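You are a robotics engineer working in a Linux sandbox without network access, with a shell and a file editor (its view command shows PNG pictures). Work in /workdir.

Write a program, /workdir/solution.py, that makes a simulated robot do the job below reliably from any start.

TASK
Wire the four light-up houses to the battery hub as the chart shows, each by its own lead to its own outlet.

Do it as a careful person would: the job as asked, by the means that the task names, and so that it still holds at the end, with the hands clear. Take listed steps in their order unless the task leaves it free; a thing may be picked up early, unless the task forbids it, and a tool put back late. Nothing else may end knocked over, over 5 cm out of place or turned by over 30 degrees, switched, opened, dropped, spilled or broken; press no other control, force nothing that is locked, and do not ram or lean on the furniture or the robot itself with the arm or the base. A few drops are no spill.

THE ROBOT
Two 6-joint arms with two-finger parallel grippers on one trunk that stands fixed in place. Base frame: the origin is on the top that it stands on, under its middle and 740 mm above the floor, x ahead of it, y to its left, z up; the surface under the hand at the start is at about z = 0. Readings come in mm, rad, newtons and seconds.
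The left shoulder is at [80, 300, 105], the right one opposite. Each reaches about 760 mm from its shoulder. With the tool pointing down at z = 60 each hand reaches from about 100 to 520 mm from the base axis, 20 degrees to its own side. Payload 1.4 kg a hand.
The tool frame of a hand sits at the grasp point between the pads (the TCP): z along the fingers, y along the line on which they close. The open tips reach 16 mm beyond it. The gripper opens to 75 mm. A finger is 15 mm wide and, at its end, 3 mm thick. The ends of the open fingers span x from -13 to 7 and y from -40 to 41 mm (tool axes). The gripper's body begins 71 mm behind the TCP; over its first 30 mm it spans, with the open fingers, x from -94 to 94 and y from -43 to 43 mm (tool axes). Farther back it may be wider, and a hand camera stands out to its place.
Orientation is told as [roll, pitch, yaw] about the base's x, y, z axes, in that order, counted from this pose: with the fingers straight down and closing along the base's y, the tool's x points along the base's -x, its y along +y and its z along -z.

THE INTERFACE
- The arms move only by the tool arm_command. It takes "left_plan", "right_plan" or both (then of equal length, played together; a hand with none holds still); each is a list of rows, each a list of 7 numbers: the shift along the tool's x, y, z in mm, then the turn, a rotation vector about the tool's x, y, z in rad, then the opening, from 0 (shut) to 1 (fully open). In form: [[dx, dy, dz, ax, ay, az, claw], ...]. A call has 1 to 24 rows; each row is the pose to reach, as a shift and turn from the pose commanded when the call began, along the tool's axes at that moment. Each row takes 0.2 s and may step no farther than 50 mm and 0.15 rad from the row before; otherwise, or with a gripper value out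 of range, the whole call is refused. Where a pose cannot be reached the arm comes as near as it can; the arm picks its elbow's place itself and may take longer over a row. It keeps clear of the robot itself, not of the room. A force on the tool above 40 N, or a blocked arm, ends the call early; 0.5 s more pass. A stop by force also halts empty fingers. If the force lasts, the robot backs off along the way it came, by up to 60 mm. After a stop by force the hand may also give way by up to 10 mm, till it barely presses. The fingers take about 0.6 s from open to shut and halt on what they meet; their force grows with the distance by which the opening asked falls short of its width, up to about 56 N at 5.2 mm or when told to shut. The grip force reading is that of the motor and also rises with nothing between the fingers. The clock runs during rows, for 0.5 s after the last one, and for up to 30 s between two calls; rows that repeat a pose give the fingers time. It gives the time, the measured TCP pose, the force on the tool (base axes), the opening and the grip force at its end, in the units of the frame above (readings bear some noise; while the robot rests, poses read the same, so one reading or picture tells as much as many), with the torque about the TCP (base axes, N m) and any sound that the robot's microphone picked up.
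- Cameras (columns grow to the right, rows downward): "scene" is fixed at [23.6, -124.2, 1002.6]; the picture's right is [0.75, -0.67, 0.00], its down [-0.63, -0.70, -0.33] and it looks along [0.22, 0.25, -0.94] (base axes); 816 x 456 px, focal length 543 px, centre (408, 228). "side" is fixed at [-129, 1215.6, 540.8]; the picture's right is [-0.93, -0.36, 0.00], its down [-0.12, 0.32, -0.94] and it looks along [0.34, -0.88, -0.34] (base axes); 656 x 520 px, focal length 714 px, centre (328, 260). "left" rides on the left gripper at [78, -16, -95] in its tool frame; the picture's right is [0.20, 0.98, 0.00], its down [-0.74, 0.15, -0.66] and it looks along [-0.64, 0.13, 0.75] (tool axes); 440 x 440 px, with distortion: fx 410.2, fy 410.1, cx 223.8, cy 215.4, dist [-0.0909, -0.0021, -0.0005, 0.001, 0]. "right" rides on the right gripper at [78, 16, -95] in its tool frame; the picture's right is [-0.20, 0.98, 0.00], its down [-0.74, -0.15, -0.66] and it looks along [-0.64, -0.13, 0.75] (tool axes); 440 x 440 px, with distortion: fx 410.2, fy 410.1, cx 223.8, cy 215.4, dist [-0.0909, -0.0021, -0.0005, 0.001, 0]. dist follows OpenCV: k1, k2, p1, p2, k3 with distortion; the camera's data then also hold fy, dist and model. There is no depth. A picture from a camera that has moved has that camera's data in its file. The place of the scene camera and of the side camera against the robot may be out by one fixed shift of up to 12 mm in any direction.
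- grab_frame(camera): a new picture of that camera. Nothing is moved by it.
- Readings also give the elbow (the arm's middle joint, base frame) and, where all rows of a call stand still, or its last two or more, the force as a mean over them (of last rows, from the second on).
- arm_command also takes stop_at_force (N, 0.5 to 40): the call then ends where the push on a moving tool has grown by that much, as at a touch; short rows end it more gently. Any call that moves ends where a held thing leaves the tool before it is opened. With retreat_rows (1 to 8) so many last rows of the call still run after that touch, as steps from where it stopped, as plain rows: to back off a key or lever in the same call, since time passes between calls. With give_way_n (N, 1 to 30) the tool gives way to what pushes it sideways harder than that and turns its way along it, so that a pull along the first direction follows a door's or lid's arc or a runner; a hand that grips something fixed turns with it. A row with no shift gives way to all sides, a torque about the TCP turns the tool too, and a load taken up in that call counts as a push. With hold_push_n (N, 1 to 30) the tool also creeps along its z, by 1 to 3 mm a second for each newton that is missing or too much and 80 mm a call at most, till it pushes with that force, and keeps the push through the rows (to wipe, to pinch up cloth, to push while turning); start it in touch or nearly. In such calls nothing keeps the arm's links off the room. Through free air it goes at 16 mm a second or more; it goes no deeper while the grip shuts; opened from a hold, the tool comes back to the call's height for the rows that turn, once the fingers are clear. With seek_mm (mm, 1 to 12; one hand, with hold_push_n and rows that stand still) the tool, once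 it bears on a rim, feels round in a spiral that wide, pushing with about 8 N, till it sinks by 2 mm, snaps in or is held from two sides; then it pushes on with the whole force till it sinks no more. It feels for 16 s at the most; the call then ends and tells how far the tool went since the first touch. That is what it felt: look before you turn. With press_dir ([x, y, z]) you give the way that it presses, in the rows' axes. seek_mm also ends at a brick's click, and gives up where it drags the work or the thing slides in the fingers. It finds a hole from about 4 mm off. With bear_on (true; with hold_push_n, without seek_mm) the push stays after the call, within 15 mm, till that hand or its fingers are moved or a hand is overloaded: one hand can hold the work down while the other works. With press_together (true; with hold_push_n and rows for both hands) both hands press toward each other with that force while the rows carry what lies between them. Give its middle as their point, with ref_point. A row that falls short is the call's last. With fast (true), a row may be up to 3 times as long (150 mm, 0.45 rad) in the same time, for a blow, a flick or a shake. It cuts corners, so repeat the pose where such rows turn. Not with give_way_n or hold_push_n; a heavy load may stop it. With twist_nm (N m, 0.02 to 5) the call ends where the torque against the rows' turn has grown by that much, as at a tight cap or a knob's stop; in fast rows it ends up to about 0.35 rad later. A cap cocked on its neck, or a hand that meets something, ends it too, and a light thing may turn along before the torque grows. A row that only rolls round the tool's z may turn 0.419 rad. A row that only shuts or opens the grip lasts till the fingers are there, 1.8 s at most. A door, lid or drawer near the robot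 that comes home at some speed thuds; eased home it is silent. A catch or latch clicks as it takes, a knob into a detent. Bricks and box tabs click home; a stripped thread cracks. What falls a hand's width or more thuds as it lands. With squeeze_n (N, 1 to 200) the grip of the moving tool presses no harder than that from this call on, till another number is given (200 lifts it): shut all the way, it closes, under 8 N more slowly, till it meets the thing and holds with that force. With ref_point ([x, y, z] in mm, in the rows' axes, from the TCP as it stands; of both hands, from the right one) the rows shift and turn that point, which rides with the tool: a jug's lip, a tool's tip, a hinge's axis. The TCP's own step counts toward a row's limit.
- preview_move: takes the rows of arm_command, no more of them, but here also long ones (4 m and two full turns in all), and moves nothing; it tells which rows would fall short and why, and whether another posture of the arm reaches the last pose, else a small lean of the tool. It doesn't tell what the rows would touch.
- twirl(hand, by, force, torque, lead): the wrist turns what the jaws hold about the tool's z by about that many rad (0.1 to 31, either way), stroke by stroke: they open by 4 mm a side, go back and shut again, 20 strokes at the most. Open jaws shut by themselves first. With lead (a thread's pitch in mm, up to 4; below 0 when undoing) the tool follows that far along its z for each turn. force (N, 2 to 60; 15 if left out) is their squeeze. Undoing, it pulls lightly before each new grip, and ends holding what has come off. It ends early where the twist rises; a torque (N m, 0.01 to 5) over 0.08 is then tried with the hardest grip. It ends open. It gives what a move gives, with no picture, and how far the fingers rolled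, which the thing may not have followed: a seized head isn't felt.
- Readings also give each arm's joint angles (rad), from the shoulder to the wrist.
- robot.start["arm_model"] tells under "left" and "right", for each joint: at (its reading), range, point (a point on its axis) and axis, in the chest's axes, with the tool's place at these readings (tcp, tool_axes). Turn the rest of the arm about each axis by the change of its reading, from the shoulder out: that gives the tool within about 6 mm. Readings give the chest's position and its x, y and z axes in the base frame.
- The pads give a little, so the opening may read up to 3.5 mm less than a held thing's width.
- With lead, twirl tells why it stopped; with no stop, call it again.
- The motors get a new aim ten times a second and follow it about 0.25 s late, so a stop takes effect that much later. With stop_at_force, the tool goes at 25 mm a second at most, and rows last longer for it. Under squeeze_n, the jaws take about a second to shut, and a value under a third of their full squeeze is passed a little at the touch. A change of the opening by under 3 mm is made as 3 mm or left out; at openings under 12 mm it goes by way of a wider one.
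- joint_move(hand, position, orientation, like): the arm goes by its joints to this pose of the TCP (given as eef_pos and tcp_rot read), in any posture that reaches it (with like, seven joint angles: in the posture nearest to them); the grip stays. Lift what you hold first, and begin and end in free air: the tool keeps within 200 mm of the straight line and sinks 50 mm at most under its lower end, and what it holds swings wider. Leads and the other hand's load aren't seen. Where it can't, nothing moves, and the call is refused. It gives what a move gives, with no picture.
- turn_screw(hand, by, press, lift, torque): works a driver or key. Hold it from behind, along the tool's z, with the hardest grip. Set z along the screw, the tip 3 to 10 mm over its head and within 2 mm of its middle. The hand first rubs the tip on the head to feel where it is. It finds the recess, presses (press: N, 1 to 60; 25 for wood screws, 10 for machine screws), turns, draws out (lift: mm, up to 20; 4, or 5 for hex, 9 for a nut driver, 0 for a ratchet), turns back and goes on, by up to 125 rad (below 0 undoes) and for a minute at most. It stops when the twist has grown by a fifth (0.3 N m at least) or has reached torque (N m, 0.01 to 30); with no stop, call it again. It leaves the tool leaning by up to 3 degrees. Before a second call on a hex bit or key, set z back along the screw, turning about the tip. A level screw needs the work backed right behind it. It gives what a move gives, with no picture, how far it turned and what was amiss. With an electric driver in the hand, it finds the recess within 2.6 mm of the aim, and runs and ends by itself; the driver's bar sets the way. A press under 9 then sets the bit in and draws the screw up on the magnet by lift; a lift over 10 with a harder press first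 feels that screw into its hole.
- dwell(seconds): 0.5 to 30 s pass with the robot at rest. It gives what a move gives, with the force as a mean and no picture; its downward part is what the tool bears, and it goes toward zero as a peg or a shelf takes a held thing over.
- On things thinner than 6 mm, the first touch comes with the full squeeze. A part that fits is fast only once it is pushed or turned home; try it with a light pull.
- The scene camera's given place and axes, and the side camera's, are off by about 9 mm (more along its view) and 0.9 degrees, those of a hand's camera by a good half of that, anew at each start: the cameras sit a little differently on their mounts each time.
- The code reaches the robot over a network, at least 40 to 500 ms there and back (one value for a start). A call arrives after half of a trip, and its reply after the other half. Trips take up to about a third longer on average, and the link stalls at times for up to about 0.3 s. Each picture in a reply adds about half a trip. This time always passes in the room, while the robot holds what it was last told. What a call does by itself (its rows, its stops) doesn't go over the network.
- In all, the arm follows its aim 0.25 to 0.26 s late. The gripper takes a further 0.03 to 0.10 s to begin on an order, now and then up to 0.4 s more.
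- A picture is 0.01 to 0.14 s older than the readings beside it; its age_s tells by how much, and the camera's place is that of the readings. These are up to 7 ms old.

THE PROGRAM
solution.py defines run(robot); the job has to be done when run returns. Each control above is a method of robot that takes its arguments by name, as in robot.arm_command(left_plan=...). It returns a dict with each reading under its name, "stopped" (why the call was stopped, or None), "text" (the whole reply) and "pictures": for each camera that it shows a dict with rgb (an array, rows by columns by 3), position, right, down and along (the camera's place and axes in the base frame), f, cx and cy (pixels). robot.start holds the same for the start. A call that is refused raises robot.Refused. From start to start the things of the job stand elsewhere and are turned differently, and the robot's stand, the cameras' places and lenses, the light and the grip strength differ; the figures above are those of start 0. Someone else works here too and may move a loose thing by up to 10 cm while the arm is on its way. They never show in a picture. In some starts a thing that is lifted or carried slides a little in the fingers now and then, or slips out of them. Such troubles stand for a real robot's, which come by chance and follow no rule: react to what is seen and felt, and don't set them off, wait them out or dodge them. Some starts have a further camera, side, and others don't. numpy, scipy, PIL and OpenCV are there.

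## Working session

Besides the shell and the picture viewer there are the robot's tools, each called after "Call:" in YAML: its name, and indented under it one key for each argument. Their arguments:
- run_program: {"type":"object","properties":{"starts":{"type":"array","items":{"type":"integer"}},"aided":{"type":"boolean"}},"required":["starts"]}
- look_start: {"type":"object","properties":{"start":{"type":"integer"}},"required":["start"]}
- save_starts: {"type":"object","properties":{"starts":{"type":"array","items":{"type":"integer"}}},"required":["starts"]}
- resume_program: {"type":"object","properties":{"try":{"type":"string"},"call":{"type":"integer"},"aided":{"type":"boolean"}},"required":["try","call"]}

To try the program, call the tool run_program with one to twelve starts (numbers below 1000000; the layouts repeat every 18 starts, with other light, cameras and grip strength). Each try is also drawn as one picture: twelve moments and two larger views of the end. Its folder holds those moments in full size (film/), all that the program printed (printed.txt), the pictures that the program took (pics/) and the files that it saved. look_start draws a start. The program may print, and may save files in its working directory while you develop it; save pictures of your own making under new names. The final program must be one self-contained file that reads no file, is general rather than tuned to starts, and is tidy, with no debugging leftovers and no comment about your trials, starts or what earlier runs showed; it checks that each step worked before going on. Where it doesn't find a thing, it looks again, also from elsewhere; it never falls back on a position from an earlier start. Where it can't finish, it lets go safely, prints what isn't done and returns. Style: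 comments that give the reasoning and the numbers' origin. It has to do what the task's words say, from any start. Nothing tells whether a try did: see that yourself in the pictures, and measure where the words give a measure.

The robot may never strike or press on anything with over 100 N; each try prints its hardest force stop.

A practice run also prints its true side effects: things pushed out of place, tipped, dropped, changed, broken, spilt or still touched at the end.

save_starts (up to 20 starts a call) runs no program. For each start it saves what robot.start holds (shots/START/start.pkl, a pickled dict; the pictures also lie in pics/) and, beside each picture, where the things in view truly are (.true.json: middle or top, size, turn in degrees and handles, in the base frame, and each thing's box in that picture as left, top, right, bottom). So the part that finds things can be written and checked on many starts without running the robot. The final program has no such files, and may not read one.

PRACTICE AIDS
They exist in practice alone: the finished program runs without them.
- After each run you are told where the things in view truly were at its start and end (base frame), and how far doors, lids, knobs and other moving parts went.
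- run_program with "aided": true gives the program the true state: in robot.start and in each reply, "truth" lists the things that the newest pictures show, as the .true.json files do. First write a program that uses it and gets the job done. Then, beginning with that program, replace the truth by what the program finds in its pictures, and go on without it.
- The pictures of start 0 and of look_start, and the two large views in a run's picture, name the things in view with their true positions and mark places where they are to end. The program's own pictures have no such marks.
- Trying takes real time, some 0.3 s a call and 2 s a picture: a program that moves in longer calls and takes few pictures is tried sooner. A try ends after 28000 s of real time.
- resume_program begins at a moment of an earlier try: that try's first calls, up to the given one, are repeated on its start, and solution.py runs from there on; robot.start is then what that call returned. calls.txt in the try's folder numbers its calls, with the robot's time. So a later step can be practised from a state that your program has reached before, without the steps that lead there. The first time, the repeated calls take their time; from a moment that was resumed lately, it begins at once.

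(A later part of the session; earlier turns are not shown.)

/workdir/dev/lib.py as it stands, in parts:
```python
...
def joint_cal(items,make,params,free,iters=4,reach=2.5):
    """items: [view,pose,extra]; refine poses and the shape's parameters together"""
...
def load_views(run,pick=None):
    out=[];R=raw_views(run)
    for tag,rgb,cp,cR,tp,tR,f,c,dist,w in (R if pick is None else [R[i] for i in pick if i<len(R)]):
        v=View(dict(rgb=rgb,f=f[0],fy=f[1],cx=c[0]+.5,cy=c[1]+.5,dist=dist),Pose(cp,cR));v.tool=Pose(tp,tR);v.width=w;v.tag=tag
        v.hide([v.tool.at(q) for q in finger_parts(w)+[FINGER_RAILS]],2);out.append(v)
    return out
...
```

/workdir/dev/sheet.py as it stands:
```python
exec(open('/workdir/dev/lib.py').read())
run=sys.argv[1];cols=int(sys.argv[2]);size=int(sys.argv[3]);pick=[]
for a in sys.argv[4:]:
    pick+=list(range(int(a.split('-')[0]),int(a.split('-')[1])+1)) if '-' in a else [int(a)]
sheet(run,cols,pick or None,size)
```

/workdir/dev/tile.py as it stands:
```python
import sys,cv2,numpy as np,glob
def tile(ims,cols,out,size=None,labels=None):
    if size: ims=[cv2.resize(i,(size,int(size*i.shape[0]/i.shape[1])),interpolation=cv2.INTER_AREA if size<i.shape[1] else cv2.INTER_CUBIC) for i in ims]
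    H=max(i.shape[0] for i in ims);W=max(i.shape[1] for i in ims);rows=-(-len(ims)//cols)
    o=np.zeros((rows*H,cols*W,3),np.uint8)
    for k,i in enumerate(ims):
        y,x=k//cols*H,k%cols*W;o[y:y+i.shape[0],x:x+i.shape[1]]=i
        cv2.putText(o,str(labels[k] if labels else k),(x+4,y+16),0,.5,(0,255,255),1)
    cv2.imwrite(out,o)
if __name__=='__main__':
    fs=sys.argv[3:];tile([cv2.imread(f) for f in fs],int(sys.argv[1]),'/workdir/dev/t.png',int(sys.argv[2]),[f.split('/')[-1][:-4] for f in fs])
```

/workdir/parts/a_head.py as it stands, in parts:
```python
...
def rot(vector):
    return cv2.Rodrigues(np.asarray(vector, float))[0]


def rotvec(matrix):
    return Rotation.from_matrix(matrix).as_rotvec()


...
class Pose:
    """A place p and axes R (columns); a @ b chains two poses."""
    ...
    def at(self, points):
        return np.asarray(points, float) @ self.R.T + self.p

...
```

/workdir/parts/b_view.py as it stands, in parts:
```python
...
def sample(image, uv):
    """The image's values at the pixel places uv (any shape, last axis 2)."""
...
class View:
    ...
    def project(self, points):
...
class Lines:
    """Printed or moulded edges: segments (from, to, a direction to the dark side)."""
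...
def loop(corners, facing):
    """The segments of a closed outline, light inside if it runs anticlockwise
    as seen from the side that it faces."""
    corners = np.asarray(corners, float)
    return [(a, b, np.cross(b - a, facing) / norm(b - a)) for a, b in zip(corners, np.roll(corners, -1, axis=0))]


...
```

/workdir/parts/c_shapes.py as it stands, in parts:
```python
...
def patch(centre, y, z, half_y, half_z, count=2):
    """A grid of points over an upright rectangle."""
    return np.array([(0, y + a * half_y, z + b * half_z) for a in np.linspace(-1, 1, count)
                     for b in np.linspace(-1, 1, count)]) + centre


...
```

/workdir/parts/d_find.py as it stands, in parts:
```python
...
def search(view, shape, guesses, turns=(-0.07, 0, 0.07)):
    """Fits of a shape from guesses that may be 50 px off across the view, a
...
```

Call:
run_program:
  starts: [0,1,14]
  aided: true

```text
start 0: the program crashed; ended at 96 s after 42 calls; force stops 0; side effects: none; picture: runs/013_start0/film.png
truly, at the start (base frame, mm): yellow lead middle [343.0, -20.0, 4.0]; yellow plug middle [265.0, 111.0, 8.0], turned 140.0 degrees; yellow plug middle [318.0, 104.0, 8.0], turned -110.0 degrees; white lead middle [290.0, 341.0, 2.0]; white plug middle [333.0, 200.0, 8.0], turned -78.0 degrees; white plug middle [366.0, 233.0, 8.0], turned -62.0 degrees; red lead middle [363.0, -56.0, 3.0]; red plug middle [356.0, 86.0, 8.0], turned -89.0 degrees; red plug middle [398.0, 75.0, 8.0], turned 49.0 degrees; blue lead middle [162.0, 408.0, 2.0]; blue plug middle [210.0, 269.0, 8.0], turned -66.0 degrees; blue plug middle [242.0, 303.0, 8.0], turned -69.0 degrees; tall turned pedestal middle [405.0, -255.0, 36.0], turned 0.0 degrees;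 gold deer middle [410.0, -342.0, 28.0], turned -95.0 degrees; short turned pedestal middle [330.0, -265.0, 26.0], turned 0.0 degrees; short turned pedestal middle [330.0, -342.0, 26.0], turned 0.0 degrees
truly, at the end (base frame, mm): yellow lead middle [343.0, -20.0, 4.0]; yellow plug middle [265.0, 111.0, 8.0], turned 140.0 degrees; yellow plug middle [318.0, 104.0, 8.0], turned -110.0 degrees; white lead middle [290.0, 341.0, 2.0]; white plug middle [333.0, 200.0, 8.0], turned -78.0 degrees; white plug middle [366.0, 233.0, 8.0], turned -62.0 degrees; red lead middle [363.0, -56.0, 3.0]; red plug middle [356.0, 86.0, 8.0], turned -89.0 degrees; red plug middle [398.0, 75.0, 8.0], turned 49.0 degrees; blue lead middle [162.0, 408.0, 2.0]; blue plug middle [210.0, 269.0, 8.0], turned -66.0 degrees; blue plug middle [242.0, 303.0, 8.0], turned -69.0 degrees; wiring chart middle [650.0, 88.0, 133.0], turned -90.0 degrees; tall turned pedestal middle [405.0, -255.0, 36.0], turned 0.0 degrees; lamp post middle [490.0, -248.0, 41.0], turned 0.0 degrees; short turned pedestal middle [330.0, -265.0, 26.0], turned 0.0 degrees
[True, True]
Traceback (most recent call last):
  File "solution.py", line 1166, in run
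    find_fixtures(hands,room);read_chart(hands,room)
                              ~~~~~~~~~~^^^^^^^^^^^^
  File "solution.py", line 1111, in read_chart
    raise Trouble("the chart could not be read")
<run_path>.Trouble: the chart could not be read

start 1: the program crashed; ended at 83 s after 42 calls; force stops 0; side effects: none; picture: runs/013_start1/film.png
truly, at the start (base frame, mm): yellow lead middle [330.0, -153.0, 3.0]; yellow plug middle [220.0, -53.0, 8.0], turned -140.0 degrees; yellow plug middle [265.0, -42.0, 8.0], turned -96.0 degrees; white lead middle [382.0, 233.0, 2.0]; white plug middle [316.0, 113.0, 8.0], turned -127.0 degrees; white plug middle [360.0, 99.0, 8.0], turned -140.0 degrees; red lead middle [363.0, -141.0, 4.0]; red plug middle [357.0, 6.0, 8.0], turned -167.0 degrees; red plug middle [396.0, -14.0, 8.0], turned -171.0 degrees; blue lead middle [212.0, 220.0, 2.0]; blue plug middle [153.0, 85.0, 8.0], turned -108.0 degrees; blue plug middle [200.0, 89.0, 8.0], turned -111.0 degrees; tall turned pedestal middle [405.0, -355.0, 36.0], turned 0.0 degrees; lamp post middle [490.0, -348.0, 41.0], turned 0.0 degrees; short turned pedestal middle [330.0, -365.0, 26.0], turned 0.0 degrees; gold deer middle [410.0, -442.0, 28.0], turned -95.0 degrees
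truly, at the end (base frame, mm): yellow lead middle [330.0, -153.0, 3.0]; yellow plug middle [220.0, -53.0, 8.0], turned -140.0 degrees; yellow plug middle [265.0, -42.0, 8.0], turned -96.0 degrees; white lead middle [382.0, 233.0, 2.0]; white plug middle [316.0, 113.0, 8.0], turned -127.0 degrees; white plug middle [360.0, 99.0, 8.0], turned -140.0 degrees; red lead middle [363.0, -141.0, 4.0]; red plug middle [357.0, 6.0, 8.0], turned -167.0 degrees; red plug middle [396.0, -14.0, 8.0], turned -171.0 degrees; blue lead middle [212.0, 220.0, 2.0]; blue plug middle [153.0, 85.0, 8.0], turned -108.0 degrees; blue plug middle [200.0, 89.0, 8.0], turned -111.0 degrees; wiring chart middle [648.0, 80.0, 133.0], turned -90.0 degrees
[True, True]
Traceback (most recent call last):
  File "solution.py", line 1166, in run
    find_fixtures(hands,room);read_chart(hands,room)
                              ~~~~~~~~~~^^^^^^^^^^^^
  File "solution.py", line 1111, in read_chart
    raise Trouble("the chart could not be read")
<run_path>.Trouble: the chart could not be read

start 14: the program crashed; ended at 55 s after 29 calls; force stops 0; side effects: none; picture: runs/013_start14/film.png
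truly, at the start (base frame, mm): yellow lead middle [181.0, 209.0, 2.0]; yellow plug middle [234.0, 347.0, 8.0], turned -123.0 degrees; yellow plug middle [265.0, 311.0, 8.0], turned -101.0 degrees; white lead middle [374.0, 521.0, 2.0]; white plug middle [317.0, 394.0, 8.0], turned -120.0 degrees; white plug middle [363.0, 386.0, 8.0], turned -126.0 degrees; red lead middle [285.0, 66.0, 2.0]; red plug middle [313.0, 211.0, 8.0], turned -104.0 degrees; red plug middle [349.0, 182.0, 8.0], turned -120.0 degrees; blue lead middle [150.0, 563.0, 2.0]; blue plug middle [190.0, 421.0, 8.0], turned -69.0 degrees; blue plug middle [224.0, 454.0, 8.0], turned -72.0 degrees; gingham village house middle [322.0, -232.0, 53.0], turned -94.0 degrees; street board middle [463.0, -400.0, 16.0], turned -90.0 degrees; checked village house middle [250.0, -232.0, 53.0], turned -91.0 degrees; gold deer middle [410.0, -142.0, 28.0], turned -95.0 degrees
truly, at the end (base frame, mm): yellow lead middle [181.0, 209.0, 2.0]; yellow plug middle [234.0, 347.0, 8.0], turned -123.0 degrees; yellow plug middle [265.0, 311.0, 8.0], turned -101.0 degrees; white lead middle [374.0, 521.0, 2.0]; white plug middle [317.0, 394.0, 8.0], turned -120.0 degrees; white plug middle [363.0, 386.0, 8.0], turned -126.0 degrees; red lead middle [285.0, 66.0, 2.0]; red plug middle [313.0, 211.0, 8.0], turned -104.0 degrees; red plug middle [349.0, 182.0, 8.0], turned -120.0 degrees; blue lead middle [150.0, 563.0, 2.0]; blue plug middle [190.0, 421.0, 8.0], turned -69.0 degrees; blue plug middle [224.0, 454.0, 8.0], turned -72.0 degrees; green brush tree middle [250.0, -450.0, 43.0], turned -90.0 degrees; green brush tree middle [325.0, -448.0, 43.0], turned -90.0 degrees; checked village house middle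 [250.0, -232.0, 53.0], turned -91.0 degrees; gingham village house middle [322.0, -232.0, 53.0], turned -94.0 degrees
[True, True]
Traceback (most recent call last):
  File "solution.py", line 1166, in run
    find_fixtures(hands,room);read_chart(hands,room)
                              ~~~~~~~~~~^^^^^^^^^^^^
  File "solution.py", line 1093, in read_chart
    view = hands.look_at(chart.at([0, along, 75]), 470, (0.7, 0.8, 0.6), room.hub.pose.heading, turn, 0.25, 0)
  File "solution.py", line 984, in look_at
    self.travel(arm, pose, opening)
    ~~~~~~~~~~~^^^^^^^^^^^^^^^^^^^^
  File "solution.py", line 961, in travel
    raise Trouble(f"no clear way for the {arm.side} hand")
<run_path>.Trouble: no clear way for the left hand
```

```bash
cd /workdir && grep -v -e note -e travel runs/013_start0/log.txt | cut -c1-330; grep -v -e note runs/013_start14/log.txt | cut -c1-200|tail -22; python3 dev/sheet.py 013_start0 4 330 6-17
```

```text
   10 v0    row [430. 300.  32] [('hou', [428,299, 2], 1.0, 182), ('hou', [420,398,-2], 1.0, 73)]
   13 v1    row [430. 400.  32] [('hou', [429,406, 3], 0.99, 183), ('hou', [438,307, 5], 1.0, 73)]
   17 v2    row [430. 500.  32] [('hou', [428,511, 4], 1.0, 183), ('hou', [436,412, 4], 1.0, 82)]
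   21 v3    row [430. 600.  32] [('hou', [433,516, 4], 1.0, 87)]
   25 v4    row [430. 700.  32] []
   29 v5    row [430. 800.  32] []
   36 v6    row [430. 200.  32] [('hub', [435,94, 7], 1.0, 253), ('hou', [418,292,-4], 1.0, 79)]
   40 v7    row [430. 100.  32] [('hub', [423,90, 2], 1.0, 369)]
   43 v8    row [430.   0.  32] [('hub', [411,85,-6], 1.0, 290)]
   47 v9    row [430. -100.   32] [('hou', [418,-125, 5], 0.98, 178)]
   47 v9   fixtures [[422,303,-0], (4.8), 182, 245, [-0.11, 0.29, -0.59], [422,408,-0], (5.0), 182, 258, [0.65, -0.02, -0.52], [420,511,-0], (5.0), 183, 265, [0.19, -0.05, -0.94], [418,-114, -0], (4.3), 175, 225, [-0.07, -0.2 , -0.03], [421,98,-0], (4.7), 369, 0, 0)]
   56 v10   chart [629,-97,106], 0.95, 301)
   56 v10     (2, 0, 1, 3) (2, 0, 3, 1) (1, 3, 2, 0) [0.01 1.15 0.62]
   59 v11   chart [644,-30,104], 0.45, 289)
   68 v12   chart [589,-70,92], 0.52, 244)
   76 v13   chart [649,-94,118], 0.89, 133)
   79 v14   chart [606,-107, 64], 0.87, 244)
   83 v15   chart [632,101,127], 0.4, 251)
   90 v16   chart [604,-68,90], 0.85, 202)
   95 v17   chart [629,33,88], 0.33, 304)
   16 v2     travel left 1 legs to [355. 586. 136] miss [0.2 1.  0.9]
   16 v3    row [430. 600.  32] [('hou', [416,599,-3], 1.0, 185), ('hou', [426,698, 1], 0.98, 91), ('hou', [406,501,-7], 0.99, 83)]
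   19 v3     travel left 1 legs to [328. 686. 109] miss [-3.1 -2.4  0. ]
   19 v4    row [430. 700.  32] [('hou', [418,698,-6], 1.0, 187), ('hou', [409,599,-12], 0.99, 84)]
   23 v4     travel left 1 legs to [347. 738. 109] miss [-1.4  1.3  0. ]
   23 v5    row [430. 800.  32] [('hou', [410,699,-8], 0.99, 106)]
   28 v5     travel left 1 legs to [355. 186. 136] miss [0.1 -0.5 -3.9]
   28 v6    row [430. 200.  32] [('hub', [435,299, 4], 1.0, 224), ('hou', [415,91,-7], 0.99, 72)]
   31 v6     travel left 1 legs to [339.  70. 136] miss [-0.8 -0.  -1.4]
   31 v7    row [413.86  84.77  32] [('hou', [428,86, 0], 1.0, 181)]
   31 v7   fixtures [[420,493, 0], (-5.6), 185, 266, [-0.11, 0.28, -0.5 ], [419,593, 0], (-5.6), 185, 277, [0.65, -0.03, -0.47], [421,690, 0], (-4.7), 187, 301, [0.19, -0.05, -0.75], [425,81, 0], (-5.
   38 v7     travel left 1 legs to [288. 229. 309] miss [-2.   1.7  5.2]
   38 v8    chart [616,140,67], 0.87, 282)
   42 v8     travel left 1 legs to [305. 388. 309] miss [1.6 -1.1 -3. ]
   42 v9    chart [625,119,81], 0.86, 227)
   46 v9     travel left 1 legs to [276. 109. 309] miss [0.5 0.2 0.2]
   46 v10   chart [630,137,85], 0.87, 272)
   50 v10    travel left 1 legs to [307. 424. 309] miss [0.  0.3 1.3]
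   50 v11   chart [619,117,77], 0.83, 185)
   54 v11    travel left 1 legs to [306. 181. 309] miss [1.  -1.6 -0.3]
   54 v12   chart [617,137,69], 0.88, 268)
   54 v12     (3, 0, 1, 2) (2, 0, 3, 1) (1, 3, 2, 0) [0.05 1.2  0.29]
```

View /workdir/dev/t.png

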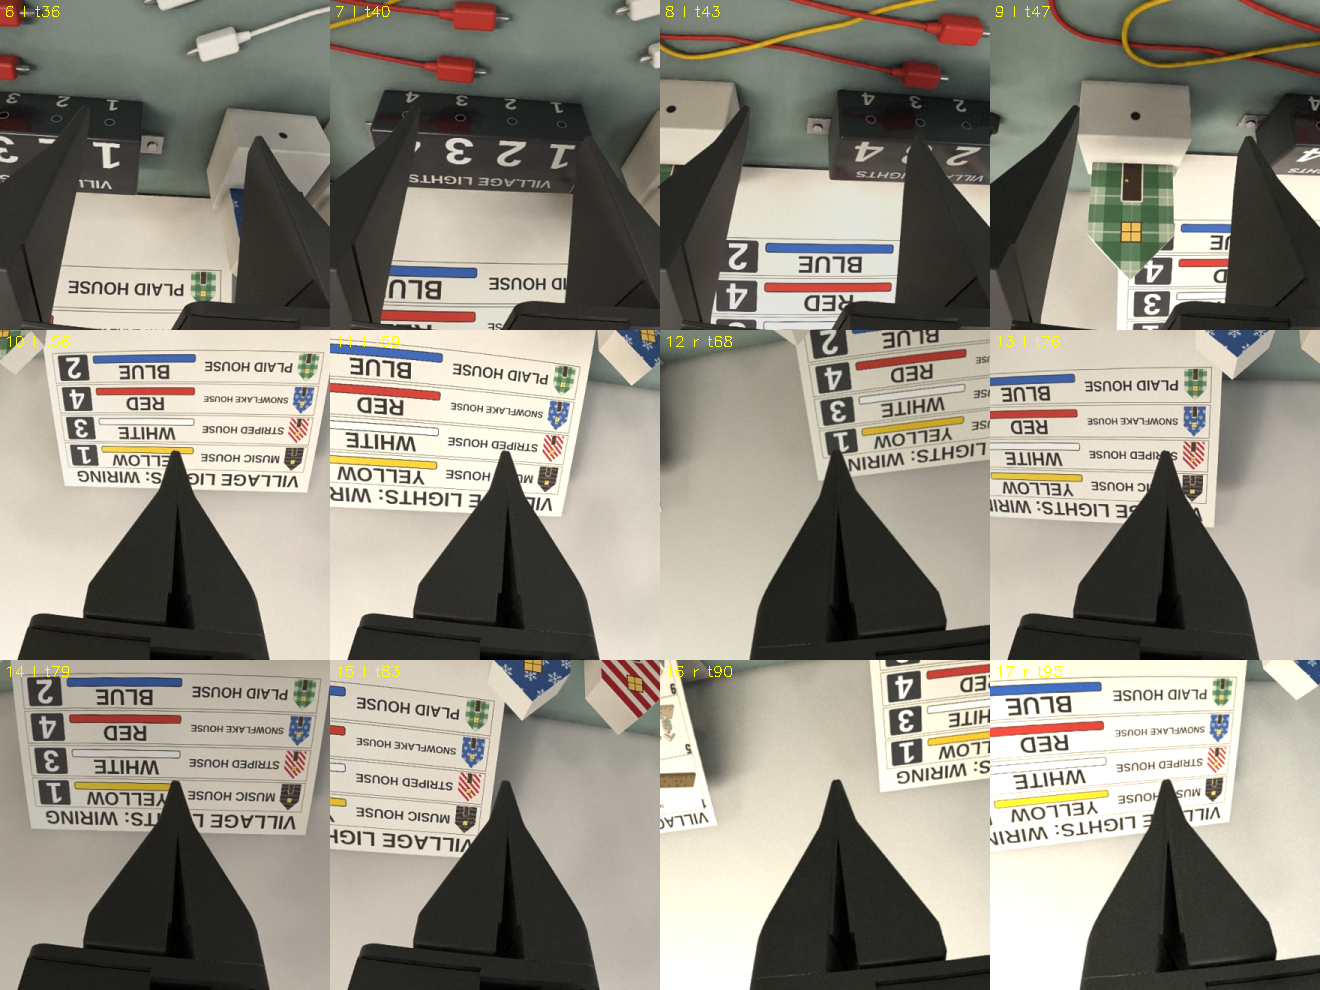

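```bash
cd /workdir && cat > dev/t1.py <<'E'
exec(open('/workdir/dev/lib.py').read())
items=[]
for run,ids in (('013_start0',[10,14,16]),('013_start14',[8,10,12]),('013_start1',range(8,18))):
    for v in load_views(run,ids):
        if v.width>10: continue
        F=search(v,chart_shape,[Pose([600,y,100],rot(Y*.39)) for y in range(-320,321,80)])
        if F and F[0].support>.8 and F[0].count>200: items.append([v,F[0].pose,None])
print(len(items))
def make(ex,pitch,sy,sz,by,bz,hy,hz):
    L=[Lines([s for k in range(4) for s in loop(patch(Z*pitch*k,*f)[[0,2,3,1]],-X)],gap=g) for f,g in (((0,0,sy,sz),4),((by,bz,hy,hz),10))]
    return lambda v,p:[l(v,p) for l in L]
P=joint_cal(items,make,dict(pitch=50,sy=23,sz=19.6,by=106,bz=-11.4,hy=75,hz=6.6),['sy','sz','by','bz','hy','hz'],6)
a,b=np.meshgrid(np.arange(400,-40,-.4),np.arange(185,-35,-.4));acc=0;w=0
for v,p,_ in items:
    print(p.p,np.degrees(rotvec(p.R)))
    uv=v.project(p.at(np.stack([0*a,a,b],-1)));m=sample(v.free,uv)[...,None];im=sample(v.rgb,uv);acc=acc+im*m*200/np.median(im[m[...,0]>.9]);w=w+m
im=(acc/(w+1e-6)).clip(0,255).astype(np.uint8)[...,::-1].copy()
for y in range(0,400,50): cv2.line(im,(int((400-y)/.4),0),(int((400-y)/.4),550),(255,0,255),1)
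for z in range(0,151,50): cv2.line(im,(0,int((185-z)/.4)),(1100,int((185-z)/.4)),(255,0,255),1)
cv2.imwrite('dev/t.png',im)
E
python3 dev/t1.py; grep -e chart -e fixtures -e '  (' runs/013_start1/log.txt | cut -c1-300
```

```text
11
{'pitch': 50, 'sy': 24.0, 'sz': 19.76, 'by': 106.92, 'bz': -11.75, 'hy': 74.25, 'hz': 6.41} support 0.857 0.81
{'pitch': 50, 'sy': 24.67, 'sz': 19.78, 'by': 107.23, 'bz': -11.83, 'hy': 74.09, 'hz': 6.36} support 0.973 0.9
{'pitch': 50, 'sy': 24.75, 'sz': 19.77, 'by': 107.22, 'bz': -11.83, 'hy': 74.0, 'hz': 6.35} support 0.987 0.96
{'pitch': 50, 'sy': 24.76, 'sz': 19.77, 'by': 107.19, 'bz': -11.83, 'hy': 73.96, 'hz': 6.34} support 0.987 0.96
{'pitch': 50, 'sy': 24.76, 'sz': 19.77, 'by': 107.16, 'bz': -11.83, 'hy': 73.93, 'hz': 6.34} support 0.987 0.96
{'pitch': 50, 'sy': 24.76, 'sz': 19.77, 'by': 107.14, 'bz': -11.83, 'hy': 73.9, 'hz': 6.34} support 0.987 0.96
[ 641.43 -101.73  101.75] [-7.39 30.64  0.81]
[ 639.54 -104.98  102.3 ] [-6.88 29.86  1.11]
[631.44 -60.43  75.06] [ 1.82 30.81  0.42]
[619.78 137.63  64.97] [ 6.21 29.93 -1.22]
[630.57 135.05  84.66] [ 5.67 28.92 -1.91]
[616.36 135.55  68.93] [ 5.89 30.34 -1.86]
[649.34 -99.2   95.21] [-0.23 27.42 -1.24]
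[ 645.73 -102.02   93.9 ] [ 0.22 27.55 -1.05]
[644.26 -99.96  88.08] [-0.64 27.74 -1.88]
[636.75 -97.16  87.77] [-0.45 28.4  -1.98]
[641.34 -95.71  73.35] [-1.57 29.08 -2.06]
   40 v8   fixtures [[421,304,-0], (5.6), 176, 226, [0.62, -0.03, -0.49], [419,413,-0], (5.7), 182, 225, [0.19, -0.06, -0.89], [421,198,-0], (5.5), 183, 235, [-0.1 , 0.29, -0.58], [424,-209, -0], (-0.2), 170, 225, [-0.07, -0.21, -0.24], [419,-9,-0], (5.3), 336, 0, 0)]
   47 v9    chart [649,-97,95], 0.85, 300)
   49 v10   chart [645,-100, 94], 0.88, 290)
   49 v10     (3, 2, 0, 1) (2, 0, 3, 1) (1, 3, 2, 0) [0.09 1.17 0.24]
   52 v11   chart [643,-102, 89], 0.82, 288)
   59 v12   chart [667,-96,128], 0.85, 145)
   66 v13   chart [637,-95,88], 0.84, 304)
   73 v14   chart [671,96,122], 0.33, 298)
   79 v15   chart [635,-97,77], 0.79, 219)
   83 v16   chart [637,77,96], 0.4, 297)
```

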